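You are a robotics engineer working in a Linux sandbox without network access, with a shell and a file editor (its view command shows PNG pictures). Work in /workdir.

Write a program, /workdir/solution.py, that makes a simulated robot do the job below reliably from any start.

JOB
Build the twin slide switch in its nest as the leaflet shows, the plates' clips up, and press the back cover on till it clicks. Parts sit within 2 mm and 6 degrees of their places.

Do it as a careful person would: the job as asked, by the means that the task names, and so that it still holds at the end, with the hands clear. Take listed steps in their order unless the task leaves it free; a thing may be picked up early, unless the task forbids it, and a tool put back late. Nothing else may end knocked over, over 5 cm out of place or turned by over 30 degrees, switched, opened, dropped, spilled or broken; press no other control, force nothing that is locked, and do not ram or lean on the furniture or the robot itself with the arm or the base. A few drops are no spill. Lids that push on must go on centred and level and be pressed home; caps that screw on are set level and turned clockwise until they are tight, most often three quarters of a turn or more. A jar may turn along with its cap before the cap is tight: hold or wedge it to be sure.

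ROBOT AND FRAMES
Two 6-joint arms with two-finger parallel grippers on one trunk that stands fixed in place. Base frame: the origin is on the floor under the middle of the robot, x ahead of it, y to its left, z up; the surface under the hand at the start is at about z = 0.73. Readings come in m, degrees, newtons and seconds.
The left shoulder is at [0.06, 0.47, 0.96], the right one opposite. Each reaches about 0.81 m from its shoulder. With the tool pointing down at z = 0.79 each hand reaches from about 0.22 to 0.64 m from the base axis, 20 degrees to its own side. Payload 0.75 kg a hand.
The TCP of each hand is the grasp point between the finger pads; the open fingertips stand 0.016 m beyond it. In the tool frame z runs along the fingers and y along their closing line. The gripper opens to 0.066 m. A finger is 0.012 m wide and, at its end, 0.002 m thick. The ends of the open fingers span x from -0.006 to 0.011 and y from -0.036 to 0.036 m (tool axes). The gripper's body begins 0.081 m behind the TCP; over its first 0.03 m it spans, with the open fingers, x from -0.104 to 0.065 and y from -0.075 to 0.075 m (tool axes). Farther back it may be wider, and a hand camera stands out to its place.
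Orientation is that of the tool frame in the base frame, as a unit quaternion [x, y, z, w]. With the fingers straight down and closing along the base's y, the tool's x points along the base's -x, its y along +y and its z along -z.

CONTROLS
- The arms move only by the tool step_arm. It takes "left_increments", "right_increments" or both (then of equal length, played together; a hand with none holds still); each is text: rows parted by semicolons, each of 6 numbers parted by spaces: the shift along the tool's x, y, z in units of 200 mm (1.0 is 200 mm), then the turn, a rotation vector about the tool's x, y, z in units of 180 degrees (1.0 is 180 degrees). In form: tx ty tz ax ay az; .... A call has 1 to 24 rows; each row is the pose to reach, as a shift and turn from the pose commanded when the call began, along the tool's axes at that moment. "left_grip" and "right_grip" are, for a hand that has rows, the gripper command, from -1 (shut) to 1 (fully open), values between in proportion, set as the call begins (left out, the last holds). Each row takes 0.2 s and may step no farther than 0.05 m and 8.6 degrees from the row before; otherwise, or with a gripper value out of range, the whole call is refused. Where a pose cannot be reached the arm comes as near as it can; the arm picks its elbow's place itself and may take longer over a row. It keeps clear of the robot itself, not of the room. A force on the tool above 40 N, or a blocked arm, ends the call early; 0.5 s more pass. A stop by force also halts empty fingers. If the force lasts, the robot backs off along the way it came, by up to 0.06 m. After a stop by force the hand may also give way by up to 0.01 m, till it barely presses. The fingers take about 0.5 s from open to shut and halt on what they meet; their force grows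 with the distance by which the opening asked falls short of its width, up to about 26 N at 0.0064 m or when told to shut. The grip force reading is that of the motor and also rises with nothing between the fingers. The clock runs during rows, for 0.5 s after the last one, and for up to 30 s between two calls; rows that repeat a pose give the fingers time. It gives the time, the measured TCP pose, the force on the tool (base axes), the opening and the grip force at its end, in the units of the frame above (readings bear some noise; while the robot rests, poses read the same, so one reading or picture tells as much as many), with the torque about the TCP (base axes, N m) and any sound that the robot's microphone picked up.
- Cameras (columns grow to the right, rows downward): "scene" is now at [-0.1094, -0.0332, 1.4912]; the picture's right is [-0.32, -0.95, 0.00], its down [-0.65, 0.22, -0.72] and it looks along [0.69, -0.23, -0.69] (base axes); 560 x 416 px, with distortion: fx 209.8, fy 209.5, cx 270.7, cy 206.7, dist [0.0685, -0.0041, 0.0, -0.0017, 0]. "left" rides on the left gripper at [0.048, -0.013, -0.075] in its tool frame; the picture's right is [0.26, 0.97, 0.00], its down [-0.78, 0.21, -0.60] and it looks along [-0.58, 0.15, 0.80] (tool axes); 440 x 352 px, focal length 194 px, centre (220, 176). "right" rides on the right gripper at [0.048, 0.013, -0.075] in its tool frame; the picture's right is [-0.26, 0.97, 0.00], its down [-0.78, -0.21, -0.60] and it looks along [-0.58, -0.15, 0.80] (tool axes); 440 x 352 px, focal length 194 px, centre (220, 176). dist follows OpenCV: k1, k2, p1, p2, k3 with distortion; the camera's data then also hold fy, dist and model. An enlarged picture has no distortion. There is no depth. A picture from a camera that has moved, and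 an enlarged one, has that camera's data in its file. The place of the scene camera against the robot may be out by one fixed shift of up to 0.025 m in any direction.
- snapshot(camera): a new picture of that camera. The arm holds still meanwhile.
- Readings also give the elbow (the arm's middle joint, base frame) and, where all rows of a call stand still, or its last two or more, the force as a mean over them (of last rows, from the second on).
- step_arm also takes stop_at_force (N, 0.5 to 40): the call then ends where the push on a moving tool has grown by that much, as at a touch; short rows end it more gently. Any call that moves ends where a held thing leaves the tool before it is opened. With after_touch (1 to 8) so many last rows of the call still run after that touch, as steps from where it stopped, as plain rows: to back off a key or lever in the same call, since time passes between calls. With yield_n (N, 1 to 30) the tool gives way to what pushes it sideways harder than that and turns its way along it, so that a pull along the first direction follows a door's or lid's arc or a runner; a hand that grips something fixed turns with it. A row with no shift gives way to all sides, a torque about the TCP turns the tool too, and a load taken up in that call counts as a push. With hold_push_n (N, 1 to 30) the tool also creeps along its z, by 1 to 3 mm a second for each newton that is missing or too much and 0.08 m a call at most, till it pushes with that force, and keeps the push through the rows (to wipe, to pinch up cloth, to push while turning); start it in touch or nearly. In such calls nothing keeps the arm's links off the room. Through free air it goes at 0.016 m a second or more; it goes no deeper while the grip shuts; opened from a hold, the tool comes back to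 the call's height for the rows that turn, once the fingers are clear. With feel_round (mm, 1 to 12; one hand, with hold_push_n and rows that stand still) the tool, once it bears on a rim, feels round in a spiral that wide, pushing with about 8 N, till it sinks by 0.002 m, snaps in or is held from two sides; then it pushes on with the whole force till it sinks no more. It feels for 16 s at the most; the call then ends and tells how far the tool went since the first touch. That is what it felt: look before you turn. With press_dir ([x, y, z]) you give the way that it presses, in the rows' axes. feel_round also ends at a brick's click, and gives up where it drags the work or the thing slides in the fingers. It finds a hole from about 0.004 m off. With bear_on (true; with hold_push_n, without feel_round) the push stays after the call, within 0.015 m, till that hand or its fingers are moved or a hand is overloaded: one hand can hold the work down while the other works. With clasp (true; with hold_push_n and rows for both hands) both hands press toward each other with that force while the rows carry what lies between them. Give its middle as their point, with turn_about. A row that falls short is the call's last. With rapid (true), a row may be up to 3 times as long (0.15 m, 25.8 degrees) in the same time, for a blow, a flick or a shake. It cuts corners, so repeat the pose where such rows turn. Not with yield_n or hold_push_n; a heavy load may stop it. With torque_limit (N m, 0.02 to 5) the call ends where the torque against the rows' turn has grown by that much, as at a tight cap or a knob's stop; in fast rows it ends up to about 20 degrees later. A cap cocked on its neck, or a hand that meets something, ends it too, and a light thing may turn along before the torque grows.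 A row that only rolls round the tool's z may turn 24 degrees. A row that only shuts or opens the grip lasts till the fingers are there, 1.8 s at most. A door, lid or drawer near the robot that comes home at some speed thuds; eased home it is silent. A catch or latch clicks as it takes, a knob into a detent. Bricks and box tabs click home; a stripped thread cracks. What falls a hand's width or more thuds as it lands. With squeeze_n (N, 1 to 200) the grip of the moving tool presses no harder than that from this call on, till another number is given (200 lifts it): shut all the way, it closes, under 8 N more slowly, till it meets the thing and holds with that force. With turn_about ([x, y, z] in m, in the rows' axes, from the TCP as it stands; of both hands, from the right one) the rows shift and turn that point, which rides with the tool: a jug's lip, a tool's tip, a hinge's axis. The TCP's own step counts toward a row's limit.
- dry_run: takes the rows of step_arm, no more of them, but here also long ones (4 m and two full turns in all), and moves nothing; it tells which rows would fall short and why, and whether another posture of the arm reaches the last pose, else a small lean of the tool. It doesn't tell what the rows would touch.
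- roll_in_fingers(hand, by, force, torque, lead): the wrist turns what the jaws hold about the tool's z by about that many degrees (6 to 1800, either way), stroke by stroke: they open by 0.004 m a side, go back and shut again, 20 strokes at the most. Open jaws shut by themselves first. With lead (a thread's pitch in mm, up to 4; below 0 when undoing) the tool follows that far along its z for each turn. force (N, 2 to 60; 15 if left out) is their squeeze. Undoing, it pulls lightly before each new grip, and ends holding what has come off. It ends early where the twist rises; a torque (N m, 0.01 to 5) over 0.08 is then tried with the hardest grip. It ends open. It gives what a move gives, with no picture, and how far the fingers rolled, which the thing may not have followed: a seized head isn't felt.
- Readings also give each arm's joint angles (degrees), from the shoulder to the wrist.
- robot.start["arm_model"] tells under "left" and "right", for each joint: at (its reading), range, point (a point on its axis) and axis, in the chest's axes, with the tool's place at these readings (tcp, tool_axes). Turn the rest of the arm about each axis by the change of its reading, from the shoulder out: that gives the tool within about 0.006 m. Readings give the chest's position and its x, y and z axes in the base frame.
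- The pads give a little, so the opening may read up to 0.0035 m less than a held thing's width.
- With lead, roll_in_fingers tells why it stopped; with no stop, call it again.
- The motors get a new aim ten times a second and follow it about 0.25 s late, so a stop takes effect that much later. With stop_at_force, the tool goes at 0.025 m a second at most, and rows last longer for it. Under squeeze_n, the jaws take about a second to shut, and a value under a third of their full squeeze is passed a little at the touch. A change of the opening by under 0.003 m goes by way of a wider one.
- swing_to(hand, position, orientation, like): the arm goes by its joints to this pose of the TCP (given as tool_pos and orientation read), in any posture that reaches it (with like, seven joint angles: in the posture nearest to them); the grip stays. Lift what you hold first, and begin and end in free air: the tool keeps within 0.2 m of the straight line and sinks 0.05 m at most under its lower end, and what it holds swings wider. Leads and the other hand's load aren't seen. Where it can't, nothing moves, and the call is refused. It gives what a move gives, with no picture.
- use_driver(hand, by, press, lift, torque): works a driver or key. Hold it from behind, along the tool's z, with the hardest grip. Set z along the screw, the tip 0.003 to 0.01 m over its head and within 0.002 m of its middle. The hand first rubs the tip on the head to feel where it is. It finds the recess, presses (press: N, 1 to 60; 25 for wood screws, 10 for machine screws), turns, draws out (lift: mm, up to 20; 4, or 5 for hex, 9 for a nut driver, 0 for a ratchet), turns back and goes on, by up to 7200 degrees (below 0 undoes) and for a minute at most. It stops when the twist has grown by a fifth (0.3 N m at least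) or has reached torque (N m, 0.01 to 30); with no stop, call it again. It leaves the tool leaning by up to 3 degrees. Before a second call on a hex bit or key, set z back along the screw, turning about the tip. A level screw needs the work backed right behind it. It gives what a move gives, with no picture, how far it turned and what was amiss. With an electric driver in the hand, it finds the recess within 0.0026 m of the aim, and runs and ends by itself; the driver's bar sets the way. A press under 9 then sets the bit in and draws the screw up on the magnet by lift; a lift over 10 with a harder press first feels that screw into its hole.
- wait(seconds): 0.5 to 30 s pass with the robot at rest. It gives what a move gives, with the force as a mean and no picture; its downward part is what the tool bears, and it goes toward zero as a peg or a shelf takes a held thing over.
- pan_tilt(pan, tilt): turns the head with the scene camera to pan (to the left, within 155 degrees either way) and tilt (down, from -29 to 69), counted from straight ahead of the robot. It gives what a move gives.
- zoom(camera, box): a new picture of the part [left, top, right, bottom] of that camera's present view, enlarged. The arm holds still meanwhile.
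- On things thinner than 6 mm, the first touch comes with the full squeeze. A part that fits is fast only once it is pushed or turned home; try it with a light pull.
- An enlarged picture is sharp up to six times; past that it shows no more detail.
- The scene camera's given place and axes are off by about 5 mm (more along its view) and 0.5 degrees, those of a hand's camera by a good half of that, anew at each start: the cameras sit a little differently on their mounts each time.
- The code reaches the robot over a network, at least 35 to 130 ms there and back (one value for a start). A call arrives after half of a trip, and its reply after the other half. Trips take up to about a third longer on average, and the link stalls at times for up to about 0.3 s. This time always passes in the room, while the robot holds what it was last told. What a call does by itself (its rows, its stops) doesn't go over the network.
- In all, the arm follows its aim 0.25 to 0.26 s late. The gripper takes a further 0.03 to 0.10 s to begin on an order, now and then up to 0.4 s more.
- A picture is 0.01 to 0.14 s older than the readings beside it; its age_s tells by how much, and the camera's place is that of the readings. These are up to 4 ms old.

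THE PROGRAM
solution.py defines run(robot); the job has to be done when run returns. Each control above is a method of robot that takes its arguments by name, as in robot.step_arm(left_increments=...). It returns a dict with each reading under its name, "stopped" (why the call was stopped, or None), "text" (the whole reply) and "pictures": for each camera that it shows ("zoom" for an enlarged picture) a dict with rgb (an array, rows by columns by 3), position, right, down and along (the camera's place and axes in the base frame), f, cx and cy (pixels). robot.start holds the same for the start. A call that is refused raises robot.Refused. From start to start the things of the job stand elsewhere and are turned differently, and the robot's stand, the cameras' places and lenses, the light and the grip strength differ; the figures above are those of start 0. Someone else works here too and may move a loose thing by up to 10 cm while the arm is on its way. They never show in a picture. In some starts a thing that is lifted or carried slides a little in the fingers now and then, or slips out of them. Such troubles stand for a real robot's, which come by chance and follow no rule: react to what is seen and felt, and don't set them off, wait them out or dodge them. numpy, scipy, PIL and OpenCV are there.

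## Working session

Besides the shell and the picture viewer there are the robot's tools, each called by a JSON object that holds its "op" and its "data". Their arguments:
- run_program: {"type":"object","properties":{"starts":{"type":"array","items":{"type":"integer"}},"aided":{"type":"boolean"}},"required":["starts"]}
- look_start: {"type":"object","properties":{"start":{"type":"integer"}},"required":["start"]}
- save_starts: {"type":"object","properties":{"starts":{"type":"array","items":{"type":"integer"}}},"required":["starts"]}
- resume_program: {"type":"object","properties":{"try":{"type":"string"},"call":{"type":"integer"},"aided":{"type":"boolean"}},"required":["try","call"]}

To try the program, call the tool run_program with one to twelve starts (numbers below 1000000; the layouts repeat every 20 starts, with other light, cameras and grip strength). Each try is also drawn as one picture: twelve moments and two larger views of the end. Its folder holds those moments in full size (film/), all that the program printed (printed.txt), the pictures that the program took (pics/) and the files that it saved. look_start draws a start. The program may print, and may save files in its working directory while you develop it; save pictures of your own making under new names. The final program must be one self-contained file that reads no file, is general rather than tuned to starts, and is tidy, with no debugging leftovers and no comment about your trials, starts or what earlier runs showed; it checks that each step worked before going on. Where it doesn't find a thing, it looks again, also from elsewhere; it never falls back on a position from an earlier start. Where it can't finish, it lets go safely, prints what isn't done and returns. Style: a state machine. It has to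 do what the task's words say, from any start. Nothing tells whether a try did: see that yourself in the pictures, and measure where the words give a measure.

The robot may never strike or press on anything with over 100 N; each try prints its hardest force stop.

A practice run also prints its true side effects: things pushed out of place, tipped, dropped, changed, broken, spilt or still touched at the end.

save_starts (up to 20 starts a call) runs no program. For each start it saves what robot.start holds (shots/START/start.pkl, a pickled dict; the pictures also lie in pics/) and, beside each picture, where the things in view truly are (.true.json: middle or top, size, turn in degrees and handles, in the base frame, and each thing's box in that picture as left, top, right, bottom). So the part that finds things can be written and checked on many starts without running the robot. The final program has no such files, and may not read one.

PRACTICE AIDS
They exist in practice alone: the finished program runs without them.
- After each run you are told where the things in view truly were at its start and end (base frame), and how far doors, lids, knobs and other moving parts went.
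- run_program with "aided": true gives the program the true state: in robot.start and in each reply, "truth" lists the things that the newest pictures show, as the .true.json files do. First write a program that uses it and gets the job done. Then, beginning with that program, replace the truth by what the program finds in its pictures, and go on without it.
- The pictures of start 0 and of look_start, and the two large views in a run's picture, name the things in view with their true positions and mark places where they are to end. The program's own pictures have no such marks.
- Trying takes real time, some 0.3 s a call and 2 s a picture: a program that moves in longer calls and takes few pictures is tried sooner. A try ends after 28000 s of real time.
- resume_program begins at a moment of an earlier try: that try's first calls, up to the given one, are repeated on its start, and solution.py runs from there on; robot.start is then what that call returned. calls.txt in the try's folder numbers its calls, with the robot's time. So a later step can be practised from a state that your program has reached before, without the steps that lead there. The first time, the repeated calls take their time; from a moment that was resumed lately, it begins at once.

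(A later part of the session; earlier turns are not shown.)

```bash
cd /workdir && ls && cat build.sh && wc -l src/*
```

```text
__pycache__
a_.py
an1.py
an10.py
an11.py
an12.py
an13.py
an14.py
an15.py
an16.py
an17.py
an18.py
an19.py
an2.py
an20.py
an21.py
an22.py
an23.py
an24.py
an3.py
an4.py
an5.py
an6.py
an7.py
an8.py
an9.py
b_.py
big.py
body.py
brief.py
build.sh
c_.py
ch.py
cmp.py
cover_map.py
crop.py
d2.py
dev.py
dims.py
dr.py
drops.py
ed.py
ev.py
fake.py
fin.py
fit1.py
fit2.py
fl.py
k2.py
kin.py
lib0.py
lips.py
mk_hand.py
mont.py
multi.py
mv.py
notes.py
pics
pl.py
runs
seats.py
shots
show.py
sl.py
slides.py
solution.py
src
src_v1
src_v2
src_v3
src_v4
src_v5
src_v6
src_v7
start0
t1.py
t_hand.py
t_lip.py
t_lip2.py
t_lip3.py
t_loc.py
t_nudge.py
t_route.py
t_rv.py
t_sc.py
t_sq.py
t_survey.py
t_sv.py
thaw.py
tl.py
tr.py
tt.py
vis.py
#!/bin/bash
# ./build.sh final | dev [EXTRA] | test FILE | resume RUN CALL [EXTRA [STATE]]
cd /workdir
case $1 in
 final) cat src/p[1-9]*.py | grep -v '#DBG$' > solution.py;;
 dev) cat src/p[1-9]*.py $2 src/devhook.py src/devjob.py > solution.py;;
 test) cat src/p[1-9]*.py $2 src/devhook.py src/devjob.py > solution.py;;
 resume) python3 - $2 $3 $5 > /tmp/resume.py <<'P'
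import pickle,sys,base64,json
from PIL import Image
L=pickle.load(open(f'runs/{sys.argv[1]}/log.pkl','rb'))
n,name,blob=[s for s in L['states'] if s[0]==int(sys.argv[2])][0]
V=L.get('views')
print('\nRESUME =',repr((sys.argv[3] if len(sys.argv)>3 else name,base64.b64encode(blob).decode(),V)))
print('resuming',name,file=sys.stderr)
P
  cat src/p[1-9]*.py $4 /tmp/resume.py src/devhook.py src/devjob.py > solution.py;;
esac
python3 -m py_compile solution.py && wc solution.py
   64 src/devhook.py
   33 src/devjob.py
   84 src/p1_base.py
  142 src/p2_shapes.py
  304 src/p3_vision.py
  274 src/p4_arm.py
  399 src/p5_plan.py
  530 src/p6_job.py
 1830 total
```

```bash
cd /workdir && cat src/p1_base.py src/p2_shapes.py
```

```text
"""Builds the twin slide switch in its nest: frame, sliders, plates, terminal blocks, cover.

The scene camera maps the bench. The hand cameras measure every part, its place in the fingers
and its seat by fitting edge models. A state machine (class Job) picks, seats and checks the parts.
"""
from collections import namedtuple
from contextlib import suppress
from itertools import product
from operator import attrgetter

import cv2
import numpy as np
from numpy.linalg import inv as inverse
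from scipy.spatial.transform import Rotation

MM = 1e-3
DEG = np.pi / 180
BENCH = 0.73
X, Y, Z = np.eye(3)
UNITS = np.repeat([MM, DEG], 3)


# ---------------------------------------------------------------- poses (4 x 4 matrices)

def shift(x, y=None, z=None):
    T = np.eye(4)
    T[:3, 3] = x if y is None else (x, y, z)
    return T


def above(pose, height):
    return shift(height * Z) @ pose


def turn(vector, about=(0, 0, 0)):
    """The rotation by a rotation vector about a point."""
    T = np.eye(4)
    T[:3, :3] = cv2.Rodrigues(np.asarray(vector, float))[0]
    T[:3, 3] = about - T[:3, :3] @ about
    return T


def apply(T, points):
    return np.asarray(points, float) @ T[:3, :3].T + T[:3, 3]


def rotvec(T):
    return Rotation.from_matrix(T[:3, :3]).as_rotvec()


def norm(v):
    return np.linalg.norm(v, axis=-1)


def angle(A, B):
    return np.arccos(np.clip((np.sum(A[:3, :3] * B[:3, :3]) - 1) / 2, -1, 1))


def difference(A, B):
    """The shift and the rotation vector that lead from B to A."""
    return np.r_[A[:3, 3] - B[:3, 3], rotvec(A @ inverse(B))]


def blend(A, B, share):
    """The pose that lies the given share of the way from A to B."""
    T = A @ turn(share * rotvec(inverse(A) @ B))
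    T[:3, 3] += share * (B[:3, 3] - A[:3, 3])
    return T


def ramp(value, middle, width):
    return np.clip((value - middle) / width + 0.5, 0, 1)


HALF_TURN = turn(np.pi * Z)


def lies_flat(pose):
    return np.abs(pose[2, :3]).max() > 0.99


def facing_away(pose):
    """Of the two poses of a symmetric thing, the one whose y points away from the robot."""
    return max((pose, pose @ HALF_TURN), key=lambda T: T[0, 1])


# ---------------------------------------------------------------- shapes of the things

class Shape:
    """A union of boxes (x0, x1, y0, y1, z0, z1, edge radius; mm) with points along its edges.
    Its face is the part of it that shows; polished sides only mirror the mat."""

    def __init__(self, boxes, spacing=1.5, face=None):
        boxes, self.face = np.array(boxes, float) * MM, face or self
        self.low, self.high = boxes[:, 0:6:2], boxes[:, 1:6:2]
        self.centre = (self.low.min(0) + self.high.max(0)) / 2
        self.radius = norm(self.high.max(0) - self.centre)
        self.corners = np.array([list(product(*zip(a, b))) for a, b in zip(self.low, self.high)])
        rows = []
        for low, high, radius in zip(self.low, self.high, boxes[:, 6]):
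            for k, i, j in product(range(3), (-1, 1), (-1, 1)):
                along, u, v = np.roll(np.eye(3), -k, 0) * [[1], [i], [j]]
                count = int((high - low)[k] / (spacing * MM))
                for t in (np.arange(count) + 0.5) / max(count, 1) if count > 1 else ():
                    point = (low + high) / 2 + (high - low) / 2 * (u + v + along * (2 * t - 1))
                    rows.append(np.r_[point, along, u, v, radius])
        rows = np.array(rows)
        point, u, v = rows[:, 0:3], rows[:, 6:9], rows[:, 9:12]
        across, beside_u, beside_v = (self.distance(point + 0.06 * MM * d) < 0 for d in (u + v, u - v, v - u))
        convex = ~(across | beside_u | beside_v)
        keep = convex | (across.astype(int) + beside_u + beside_v == 2)
        outward = np.where((across & beside_u)[:, None], -u, u) + np.where((across & beside_v)[:, None], -v, v)
        self.point, self.along, self.u, self.v = point[keep], rows[keep, 3:6], u[keep], v[keep]
        self.outward, self.convex, self.rounding = outward[keep], convex[keep], (rows[:, 12] * convex)[keep]

    def distance(self, points):
        """How far points lie outside the shape; negative inside."""
        gap = np.maximum(self.low - points[:, None], points[:, None] - self.high)
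        return (norm(np.maximum(gap, 0)) + np.minimum(gap.max(2), 0)).min(1)

    def hides(self, points, eye, grow=0.0):
        """Which of the points the shape hides from an eye."""
        ray = (eye - points + 1e-12)[:, None]
        a, b = (self.low - grow - points[:, None]) / ray, (self.high + grow - points[:, None]) / ray
        enter, leave = np.minimum(a, b).max(2), np.maximum(a, b).min(2)
        return ((leave > np.maximum(enter, 0)) & (enter < 1)).any(1)

    def edges(self, eye, every=1):
        """Points of the edges that an eye sees, their directions (the outside lies to the same hand of all)
        and how well they tend to show."""
        k = np.arange(0, len(self.point), every)
        k = k[~self.hides(self.point[k] + 0.05 * MM * self.outward[k], eye)]
        u, v, rounding = self.u[k], self.v[k], self.rounding[k]
        a, b = (np.sum((eye - self.point[k]) * side, 1) for side in (u, v))
        outline = (a * b < 0) & self.convex[k]
        normal = np.where(outline[:, None], u * np.abs(b)[:, None] + v * np.abs(a)[:, None], u + v)
        points = self.point[k] + rounding[:, None] * (normal / norm(normal)[:, None] - u - v)
        along = self.along[k] * np.sign(np.sum(np.cross(self.along[k], eye - points) * self.outward[k], 1) + 1e-12)[:, None]
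        return points, along, np.where(outline, 1.0, np.where(rounding > 0, 0.15, 0.5))


class Fingers(Shape):
    """The two wedge fingers in the tool frame, at a given opening."""
    TIP = np.array([3.1, 0, 16]) * MM
    HALF_WIDTH = 4.9 * MM

    def __init__(self, gap, length=40 * MM):
        def section(side, back):
            x0, x1 = -1.8 * MM - 0.367 * back, 8 * MM + 0.198 * back
            y0, y1 = side * (gap / 2 + 0.10 * back), side * (gap / 2 + 1.5 * MM + 0.45 * back)
            return np.array([(x, y, self.TIP[2] - back) for x, y in ((x0, y0), (x1, y0), (x1, y1), (x0, y1))])

        self.centre, self.face, self.planes, rows = self.TIP, self, [], []
        self.corners = np.array([np.r_[section(side, 0), section(side, 70 * MM)] for side in (-1, 1)])
        for side in (-1, 1):
            tip, root = section(side, 0), section(side, length)
            normals = side * np.cross(root - tip, np.roll(tip, -1, 0) - tip)
            normals = np.r_[normals / norm(normals)[:, None], [Z]]
            self.planes.append((normals, np.sum(normals * tip[[0, 1, 2, 3, 0]], 1)))
            for k in range(4):
                for end, other, count in ((root[k], normals[k - 1], 24), (tip[(k + 1) % 4], Z, 2 if k % 2 else 8)):
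                    way = end - tip[k]
                    rows += [np.r_[tip[k] + way * (n + 0.5) / count, way / norm(way), normals[k], other]
                             for n in range(count)]
        self.point, self.along, self.u, self.v = np.split(np.array(rows), 4, axis=1)
        self.outward, self.rounding = self.u + self.v, np.full(len(rows), 1e-6)
        self.convex = self.rounding > 0

    def hides(self, points, eye, grow=0.0):
        hidden = np.zeros(len(points), bool)
        for normals, offsets in self.planes:
            slope = (eye - points) @ normals.T + 1e-12
            t = (offsets + grow - points @ normals.T) / slope
            hidden |= np.where(slope > 0, t, 1).min(1) > np.where(slope < 0, t, 0).max(1)
        return hidden


class Marked(Shape):
    """A shape on whose top some rectangles (x0, x1, half width, z; mm) show."""

    def __init__(self, boxes, rectangles):
        super().__init__(boxes, 1.0)
        rows = []
        for x0, x1, y, z in rectangles:
            corners = np.array([(x0, -y, z), (x1, -y, z), (x1, y, z), (x0, y, z)])
            for corner, side in zip(corners, np.roll(corners, -1, 0) - corners):
                rows += [np.r_[(corner + side * t / norm(side)) * MM, side / norm(side)] for t in np.arange(1, norm(side) - 0.5)]
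        self.marks = np.array(rows)

    def edges(self, eye, every=1):
        points, along, weight = super().edges(eye, every)
        marks = self.marks[::every] if eye[2] > 0.3 * norm(eye) else self.marks[:0]
        return np.r_[points, marks[:, :3]], np.r_[along, marks[:, 3:]], np.r_[weight, np.full(len(marks), 0.7)]


def slab(x, y, z0, z1, radius=0.0, at=(0, 0)):
    return [(at[0] - x, at[0] + x, at[1] - y, at[1] + y, z0, z1, radius)]


def holed(x, y, z0, z1, hole_x, hole_y, hole_at):
    """A slab with rectangular holes in a row along y."""
    limits = [-y] + [c + side * hole_y for c in hole_at for side in (-1, 1)] + [y]
    return ([(-x, -hole_x, -y, y, z0, z1, 0), (hole_x, x, -y, y, z0, z1, 0)]
            + [(-hole_x, hole_x, a, b, z0, z1, 0) for a, b in zip(limits[::2], limits[1::2])])


def frame_boxes():
    boxes = holed(29.3, 31.7, 0, 3.65, 9, 5.35, (-18.05, 18.05))
    for side in (-1, 1):
        boxes += slab(1.4, 29.3, 3.65, 20.6, 0.8, (25.6 * side, 0))
        for y in (-28.1, -7.95, 7.95, 28.1):
            boxes += slab(5.95, 1.2, 3.65, 20.6, 0.8, (18.25 * side, y))
    return boxes


NEST_TOP = Shape(holed(50.05, 42.2, 18.7, 18.8, 30.3, 32.45, (0,)), 2.0)
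NEST = Shape(slab(50.05, 42.2, 0, 3.3) + holed(50.05, 42.2, 3.3, 15.8, 15.3, 26.15, (0,))
             + holed(50.05, 42.2, 15.8, 18.8, 30.3, 32.45, (0,)), 2.0, NEST_TOP)
RACK = Shape(slab(32, 54.3, 0, 6) + slab(16.9, 4.3, 6, 14, 0, (0, -24)) + slab(16.9, 4.3, 6, 14, 0, (0, 24)), 2.0)
HOLDER = Shape(holed(32.4, 55.8, 0, 16.85, 6, 6, (-24, 24)), 2.0)
FRAME = Shape(frame_boxes(), 2.0)
SLIDER = Shape(slab(4.9, 4.7, 0, 14, 0.6) + slab(21, 8.4, 14, 21.3, 0.5)
               + slab(1, 8.4, 21.3, 24.3, 0.8, (-20, 0)) + slab(1, 8.4, 21.3, 24.3, 0.8, (20, 0)))
PLATE = Marked(slab(18.6, 8.45, 0, 4.8, 0.8), [(-1.7, 17.4, 7, 4.8), (-1.05, 13.6, 4.7, 3.8)])
TERMINAL = Shape(slab(23.4, 8.4, 0, 8.4, 0.2) + sum((slab(2.35, 0.65, 8.4, 18, 0.2, (x, 0)) for x in (-12, 0, 12)), []))
COVER = Shape(holed(29.3, 31.7, 22.5, 25, 16.6, 2.8, (-18.1, 18.1)) + holed(29.3, 31.7, 0, 22.5, 27.3, 29.6, (0,)), 2.0)
```

```bash
cd /workdir && cat src/p3_vision.py
```

```text
# ---------------------------------------------------------------- seeing

# A pose, how well the picture bears it out, the share of its edges in view, and the pose's covariance.
Sighting = namedtuple('Sighting', 'pose quality seen doubt', defaults=(0.0, 0.0, np.eye(6)))
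QUALITY = attrgetter('quality')


class Picture:
    """An undistorted picture and the pose of its camera."""

    def __init__(self, data):
        self.rgb = np.asarray(data['rgb'])[..., :3].astype(np.float32)
        self.size = np.array(self.rgb.shape[1::-1])
        self.focal, self.middle = data['f'], np.array([data['cx'], data['cy']]) - 0.5
        self.pose = shift(data['position'])
        axes = np.array([data['right'], data['down'], data['along']]).T
        self.pose[:3, :3] = Rotation.from_matrix(axes).as_matrix()
        self.smooth = cv2.GaussianBlur(self.rgb, (0, 0), 0.8)
        self.maps = None

    @property
    def eye(self):
        return self.pose[:3, 3]

    def pixels(self, points):
        local = apply(inverse(self.pose), points)
        return self.middle + self.focal * local[..., :2] / np.maximum(local[..., 2:], 0.005)

    def scale(self, point):
        """The size of a pixel at a point."""
        return (point - self.eye) @ self.pose[:3, 2] / self.focal

    def rays(self, pixels):
        flat = (pixels - self.middle) / self.focal
        return np.concatenate([flat, np.ones_like(flat[..., :1])], -1) @ self.pose[:3, :3].T

    def ground(self, pixels, height):
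        rays = self.rays(pixels)
        return self.eye + rays * (height - self.eye[2]) / rays[..., 2:]

    def slide(self, pose, point, rise):
        """The pose, moved along the line of sight to a point till it has risen by that much."""
        return shift((self.eye - point) * rise / (self.eye - point)[2]) @ pose

    def shows(self, pixels, border=3):
        return np.all((pixels > border) & (pixels < self.size - 1 - border), -1)

    def silhouette(self, things, grow=0):
        """A mask of the (shape, pose) pairs, grown by some pixels."""
        mask = np.zeros(self.rgb.shape[:2], np.uint8)
        for shape, pose in things:
            for corners in self.pixels(apply(pose, shape.corners)):
                hull = cv2.convexHull(np.round(corners * 8).astype(np.int32))
                cv2.fillConvexPoly(mask, hull, 1, shift=3)
        return cv2.dilate(mask, np.ones((2 * int(grow) + 1,) * 2, np.uint8)) > 0

    def colour(self, name):
        """How much each pixel has the named colour, judged against the green mat around it."""
        if self.maps is None:
            logs = np.log(self.smooth + 8)
            tone = np.dstack([logs.mean(2), logs[..., 0] - logs[..., 1], logs[..., 2] - logs[..., 1]])
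            greenish = (np.abs(tone[..., 1] + tone[..., 2] + 0.34) < 0.12) & (tone[..., 1] < 0.05) & (tone[..., 2] < -0.03)
            usual = np.median(tone[greenish], 0) if greenish.mean() > 0.02 else np.array([4.8, -0.17, -0.16])
            weight = (norm((tone - usual) * [0.12, 1, 1]) < 0.08).astype(np.float32)[..., None]
            sums = cv2.resize(np.dstack([tone * weight, weight]), None, fx=1 / 8, fy=1 / 8, interpolation=cv2.INTER_AREA)
            sums = cv2.resize(cv2.GaussianBlur(sums, (0, 0), 5), tuple(self.size))
            light, a, b = np.moveaxis(tone - (sums[..., :3] + 0.02 * usual) / (sums[..., 3:] + 0.02), 2, 0)
            strength, hue = np.hypot(a - 0.16, b - 0.14), np.arctan2(b - 0.14, a - 0.16) / DEG
            greyness = 0.78 * a + 0.62 * b
            dull = ramp(-strength, -0.22, 0.1)
            warm = ramp(strength, 0.2, 0.12) * ramp(hue, -85, 20) * ramp(-hue, -30, 20)
            maps = {'green': ramp(-greyness, 0.13, 0.1),
                    'red': warm * ramp(hue, -19, 10),
                    'brown': warm * ramp(-hue, 17, 10),
                    'dark': np.maximum(dull * ramp(greyness, 0.09, 0.08) * ramp(-light, 0, 0.4), ramp(-light, 1.1, 0.4)),
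                    'pale': dull * ramp(greyness, 0.075, 0.07) * ramp(light, -0.6, 0.4),
                    'mat': ramp(-np.hypot(a, b), -0.11, 0.08) * ramp(light, -1.1, 0.3)}
            self.maps = {key: value.astype(np.float32) for key, value in maps.items()}
        return self.maps[name]


def zoom(robot, camera, pose, points):
    """An enlarged picture of the points, by a camera that has about this pose."""
    view = robot.start['pictures'][camera]
    size = np.array(np.shape(view['rgb'])[1::-1])
    local = apply(inverse(pose), np.reshape(points, (-1, 3)))
    flat = local[:, :2] / np.maximum(local[:, 2:], 0.02)
    pixels = np.clip(view['f'] * flat + (view['cx'], view['cy']), 0, size)
    half = np.clip(np.max(np.ptp(pixels, axis=0) / size), 1 / 6, 1) * size / 2
    middle = np.clip((pixels.min(0) + pixels.max(0)) / 2, half, size - half)
    box = np.round(np.r_[middle - half, middle + half]).astype(int).tolist()
    return Picture(robot.zoom(camera=camera, box=box)['pictures']['zoom'])


def cube(centre, half):
    return centre + half * np.array(list(product((-1, 1), repeat=3)))


def sample(image, pixels):
    pixels = pixels.astype(np.float32)
    return cv2.remap(image, pixels[..., 0], pixels[..., 1], cv2.INTER_LINEAR, borderMode=cv2.BORDER_REPLICATE)


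def edges_in_view(picture, shape, pose, others):
    """The shape's edge points that the picture shows, and their share of those that it could show."""
    points, along, weight = shape.face.edges(apply(inverse(pose), picture.eye))
    world = apply(pose, points)
    keep = picture.shows(picture.pixels(world))
    for other, other_pose in others:
        back = inverse(other_pose)
        grow = 0.6 * MM if isinstance(other, Fingers) else 0.3 * MM
        keep &= ~other.hides(apply(back, world), apply(back, picture.eye), grow)
    return points[keep], along[keep], weight[keep], weight[keep].sum() / max(weight.sum(), 1e-9)


def edge_normals(picture, pose, points, along):
    pixels = picture.pixels(apply(pose, points))
    tangent = picture.pixels(apply(pose, points + 0.1 * MM * along)) - pixels
    return pixels, tangent[:, ::-1] * [-1, 1] / (norm(tangent)[:, None] + 1e-12)


def nearest_edges(picture, pixels, normals, reach, colour, outline):
    """For each pixel, the distance along its normal to a picture edge and that edge's contrast.
    The normals point outward, and on the outline an edge where the thing's colour ends is preferred."""
    steps = np.arange(-np.ceil(reach) - 1, np.ceil(reach) + 1.5, 0.5)
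    lines = pixels[:, None] + normals[:, None] * steps[:, None]
    tangent = (normals[:, ::-1] * [1, -1])[:, None]
    profile = sum(sample(picture.smooth, lines + side * tangent) for side in (-2, 0, 2)) / 3
    slope = norm(profile[:, 2:] - profile[:, :-2]) / np.sqrt(profile[:, 1:-1].mean(2) / 100 + 0.1)
    peaks = (slope[:, 1:-1] >= slope[:, 2:]) & (slope[:, 1:-1] > slope[:, :-2])
    inner, outer = (sample(picture.colour(colour), lines[:, 2:-2] + side * normals[:, None]) for side in (-2, 2))
    liking = np.exp(1.5 * outline[:, None] * (inner - outer) - (steps[2:-2] / reach) ** 2)
    best = np.argmax(np.sqrt(slope[:, 1:-1]) * peaks * liking, 1)
    row = np.arange(len(pixels))
    a, b, c = (slope[row, best + k] for k in range(3))
    return steps[best + 2] + np.clip(0.25 * (a - c) / np.minimum(a - 2 * b + c, -1e-6), -1, 1), b * peaks[row, best]


def fit(picture, shape, colour, pose, spread, others=(), reach=2.5, prior=None, axes=np.eye(3)):
    """Draws a pose onto the picture's edges within reach (mm). The spread says how far the pose
    may lie from the prior: along the axes in mm, then about them in degrees."""
    prior = pose if prior is None else prior
    stiffness = 1 / (np.array(spread) * UNITS) ** 2
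    scale = picture.scale(apply(pose, shape.centre))
    wide, tight = max(reach * MM / scale, 2.5), max(0.5 * MM / scale, 1.5)
    for span in np.maximum(np.geomspace(wide, 0.7 * tight, 8), tight):
        points, along, weight, seen = edges_in_view(picture, shape, pose, others)
        if len(points) < 12:
            return Sighting(pose)
        pixels, normals = edge_normals(picture, pose, points, along)
        miss, contrast = nearest_edges(picture, pixels, normals, span, colour, weight == 1)
        centre, world = apply(pose, shape.centre), apply(pose, points)
        push = np.c_[normals * picture.focal, -np.sum(normals * (pixels - picture.middle), 1)]
        push = push @ picture.pose[:3, :3].T / (picture.scale(world) * picture.focal)[:, None]
        rates = np.c_[push @ axes, np.cross(world - centre, push) @ axes]
        astray = np.r_[(centre - apply(prior, shape.centre)) @ axes, rotvec(pose @ inverse(prior)) @ axes]
        trust = 0.25 * weight * np.minimum(contrast / 12, 1) / (1 + (0.35 * MM / scale) ** 2)
        step = np.zeros(6)
        for width in (0.7, 0.4, 0.3):
            w = trust / (1 + ((miss - rates @ step) / (width * span)) ** 2) ** 2
            evidence = rates.T @ (rates * w[:, None])
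            step = np.linalg.solve(evidence + np.diag(stiffness), rates.T @ (w * miss) - stiffness * astray)
        pose = shift(axes @ step[:3]) @ turn(axes @ step[3:], centre) @ pose
    found = ramp(contrast, 4, 4) * np.exp(-((miss - rates @ step) / (0.7 * tight)) ** 2)
    return Sighting(pose, np.sum(weight * found) / weight.sum(), seen, inverse(evidence + np.eye(6)))


def near_and_far(picture, shape, colour, poses, spread, others, axes=np.eye(3), wide=(4, 4, 4, 10, 10, 10)):
    """Fits a thing close to one of the poses that it should have, and within the wide spread of the first."""
    pose, centre = poses[0], apply(poses[0], shape.centre)
    near = max((fit(picture, shape, colour, start, spread, others, 2.0, axes=axes) for start in poses), key=QUALITY)
    starts = [near.pose, shift(wide[2] * MM * axes[:, 2]) @ pose]
    starts += [turn(side * wide[3 + k] * DEG * axes[:, k], centre) @ pose for k in (0, 1) for side in (-1.2, 1.2)]
    return near, max((fit(picture, shape, colour, start, wide, others, 3.5, pose, axes) for start in starts), key=QUALITY)


def outdoes(picture, shape, far, near, others, least):
    """Whether one sighting matches clearly better than another, with its edges at the least distance (mm) from those."""
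    points, along, weight, _ = edges_in_view(picture, shape, near.pose, others)
    pixels, normals = edge_normals(picture, near.pose, points, along)
    apart = np.sum((picture.pixels(apply(far.pose, points)) - pixels) * normals, 1) * picture.scale(near.pose[:3, 3])
    apart = np.sqrt(np.sum(weight * apart ** 2) / max(weight.sum(), 1))
    dbg('    near %.2f far %.2f apart %.2f' % (near.quality, far.quality, apart / MM), np.r_[apply(far.pose, shape.centre) - apply(near.pose, shape.centre), rotvec(far.pose @ inverse(near.pose))] / UNITS)  #DBG
    return far.quality > near.quality + 0.12 and apart > least * MM


def measure(picture, shape, colour, poses, spread, others, least=0.65):
    """Finds a thing in one of the poses that it should have, unless the picture clearly shows it in another."""
    near, far = near_and_far(picture, shape, colour, poses, spread, others)
    return far if outdoes(picture, shape, far, near, others, least) else near


def measure_held(picture, shape, colour, pose, slack, others, axes):
    """Finds a thing between the pads of a tool with these axes. The better a free fit matches, the more of its shift
    is believed; its turn only if that shows clearly. Blur makes small things seem a little nearer than they are."""
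    near, far = near_and_far(picture, shape, colour, [pose], slack * np.array([1.5, 0.5, 1, 1.5, 2, 1.2]), others, axes,
                             (4, 0.7, 4, 2, 10, 2))
    sight = apply(far.pose, shape.centre) - picture.eye
    slide = picture.eye + sight - apply(near.pose, shape.centre)
    back = sight / norm(sight) * 0.8 * MM * (shape.radius < 30 * MM)
    if outdoes(picture, shape, far, near._replace(pose=shift(slide) @ near.pose), others, 0.6):
        return far._replace(pose=shift(back) @ far.pose)
    return near._replace(pose=shift(ramp(far.quality - near.quality, 0.1, 0.3) * (slide + back)) @ near.pose)


def colour_match(picture, shape, pose, colour, others):
    """How much more of the colour lies inside the shape's outline than just outside it, on its worst sides."""
    centre = apply(pose, shape.centre)
    band = max(2.5 * MM / picture.scale(centre), 2)
    inside, outside = picture.silhouette([(shape.face, pose)]), ~picture.silhouette([(shape, pose)])
    depth, distance = (cv2.distanceTransform(mask.astype(np.uint8), cv2.DIST_L2, 3) for mask in (inside, outside))
    v, u = np.nonzero((depth + distance > 1) & (depth + distance <= 1 + band))
    keep = np.ones(len(u), bool)
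    for other, other_pose in others if len(u) else ():
        if norm(apply(other_pose, other.centre) - centre) < 0.15:
            back = inverse(other_pose)
            near = picture.eye + picture.rays(np.c_[u, v]) * picture.scale(centre) * picture.focal
            keep &= ~other.hides(apply(back, near), apply(back, picture.eye), 0.6 * MM)
    u, v = u[keep], v[keep]
    column, row = picture.pixels(centre)
    sector = (np.arctan2(v - row, u - column) // (np.pi / 4)) % 8
    amount, within = picture.colour(colour)[v, u], inside[v, u]
    contrasts = np.sort([amount[(sector == k) & within].mean() - amount[(sector == k) & ~within].mean()
                         for k in range(8) if min(np.sum((sector == k) & within), np.sum((sector == k) & ~within)) > 5])
    return (contrasts.mean() + contrasts[:2].mean()) / 2 if len(contrasts) > 2 else 0.0


def isolation(picture, shape, pose, others):
    """The share of bare mat and known things around the shape; it is small for a piece of something larger."""
    band = max(2 * MM / picture.scale(apply(pose, shape.centre)), 2)
    ring = picture.silhouette([(shape, pose)], 2.5 * band) & ~picture.silhouette([(shape, pose)], band)
    return np.r_[np.maximum(picture.colour('mat'), picture.silhouette(others, band))[ring], 1].mean()


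def lone_lip(picture, plate, colour):
    """A slider's lips show at both ends of a plate that lies between them: then 0. Else the end (-1, 1) where one does."""
    spots = np.dstack([*np.mgrid[-23:23.1:0.25, -6:7], np.full((185, 13), 2.3)]) * MM
    red, green, _ = np.log(sample(picture.smooth, picture.pixels(apply(plate, spots))).mean(1) + 8).T
    tint = red - green if colour == 'red' else green - red
    ends = np.array([tint[:24].max(), tint[-24:].max()]) - np.median(tint)
    dbg('    lips', ends)  #DBG
    return np.sign(ends[1] - ends[0]) if ends.min() < 0.25 * ends.max() else 0


def match_templates(picture, shape, colour, poses, radius, others):
    """Slides each pose across the picture by up to the radius; gives (score, pose) for its best place."""
    centre = apply(poses[0], shape.centre)
    cell = max(0.9 * MM, picture.scale(centre))
    shrink, span = picture.scale(centre) / cell, int(radius / cell) + 1
    half = span + int(1.6 * shape.radius / cell) + 12
    origin = picture.pixels(centre) * shrink - half
    grid = (np.dstack(np.mgrid[:2 * half + 1, :2 * half + 1][::-1]) + origin) / shrink
    blocked = picture.silhouette([(other, pose) for other, pose in others
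                                  if isinstance(other, Fingers) or apply(pose, other.centre)[2] > centre[2] + 25 * MM], 2 / shrink)
    free = picture.shows(grid, 1) & (sample(blocked.astype(np.float32), grid) < 0.5)
    patch = sample(cv2.GaussianBlur(picture.rgb, (0, 0), 0.7 / shrink), grid)
    dx, dy = (cv2.Sobel(np.sqrt(patch + 10), cv2.CV_32F, *order) / 8 for order in ((1, 0), (0, 1)))
    size = np.sqrt(np.sum(dx * dx + dy * dy, 2)) + 1e-6
    maps = []
    for heading in np.arange(12) * np.pi / 12:
        agree = (norm(dx * np.cos(heading) + dy * np.sin(heading)) / size) ** 8 * np.minimum(size / 0.4, 1)
        agree = cv2.dilate(np.where(free, agree, 0.3).astype(np.float32), np.ones((3, 3), np.uint8))
        maps.append(cv2.GaussianBlur(agree, (0, 0), 0.9))
    maps.append(np.where(free, sample(picture.colour(colour), grid), 0.35).astype(np.float32))
    windows = np.lib.stride_tricks.sliding_window_view(np.array(maps), (2 * span + 1,) * 2, (1, 2))
    probes = np.mgrid[-1:1:19j, -1:1:19j].reshape(2, -1).T * (shape.radius + 3 * MM) / picture.scale(centre)
    results = []
    for pose in poses:
        middle, back = apply(pose, shape.centre), inverse(pose)
        eye = apply(back, picture.eye)
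        points, along, weight = shape.face.edges(eye, 1 + len(shape.face.point) // 170)
        pixels, normals = edge_normals(picture, pose, points, along)
        layer = np.round(np.arctan2(normals[:, 1], normals[:, 0]) / np.pi * 12).astype(int) % 12
        spots = picture.pixels(middle) + probes
        far = apply(back, picture.eye + 3 * picture.rays(spots))
        inside = shape.hides(far, eye)
        ring = shape.hides(far, eye, 3.5 * MM) & ~inside
        pixels = np.r_[pixels, spots[inside], spots[ring]]
        layer = np.r_[layer, np.full(inside.sum() + ring.sum(), 12)]
        weight = np.r_[weight / weight.sum(), inside[inside] * 0.6 / inside.sum(), ring[ring] * -0.6 / ring.sum()]
        u, v = np.clip(np.round(pixels * shrink - origin).astype(int) - span, 0, 2 * (half - span)).T
        score = np.tensordot(weight.astype(np.float32), windows[layer, v, u], 1)
        best = np.array(np.unravel_index(score.argmax(), score.shape))[::-1] - span
        moved = picture.ground(picture.pixels(middle) + best / shrink, middle[2])
        results.append((score.max(), shift(moved - middle) @ pose))
    return results


def search(picture, shape, colour, poses, radius, spread, others=(), tries=5):
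    """The best sighting of a shape that lies within the radius of one of the poses."""
    results = sorted(match_templates(picture, shape, colour, poses, radius, others), key=lambda r: -r[0])
    best, tried = Sighting(poses[0]), []
    for score, pose in results:
        if len(tried) == tries or score < 0.7 * results[0][0]:
            break
        if any(angle(pose, old) < 12 * DEG and norm(pose[:3, 3] - old[:3, 3]) < 5 * MM for old in tried):
            continue
        tried.append(pose)
        found = fit(picture, shape, colour, pose, spread, others, 3.5)
        quality = 0.6 * found.quality + 0.4 * colour_match(picture, shape, found.pose, colour, others)
        best = max(best, found._replace(quality=quality * min(1, 0.3 + found.seen)), key=QUALITY)
    return best._replace(quality=best.quality * min(1, isolation(picture, shape, best.pose, others) / 0.85))
```

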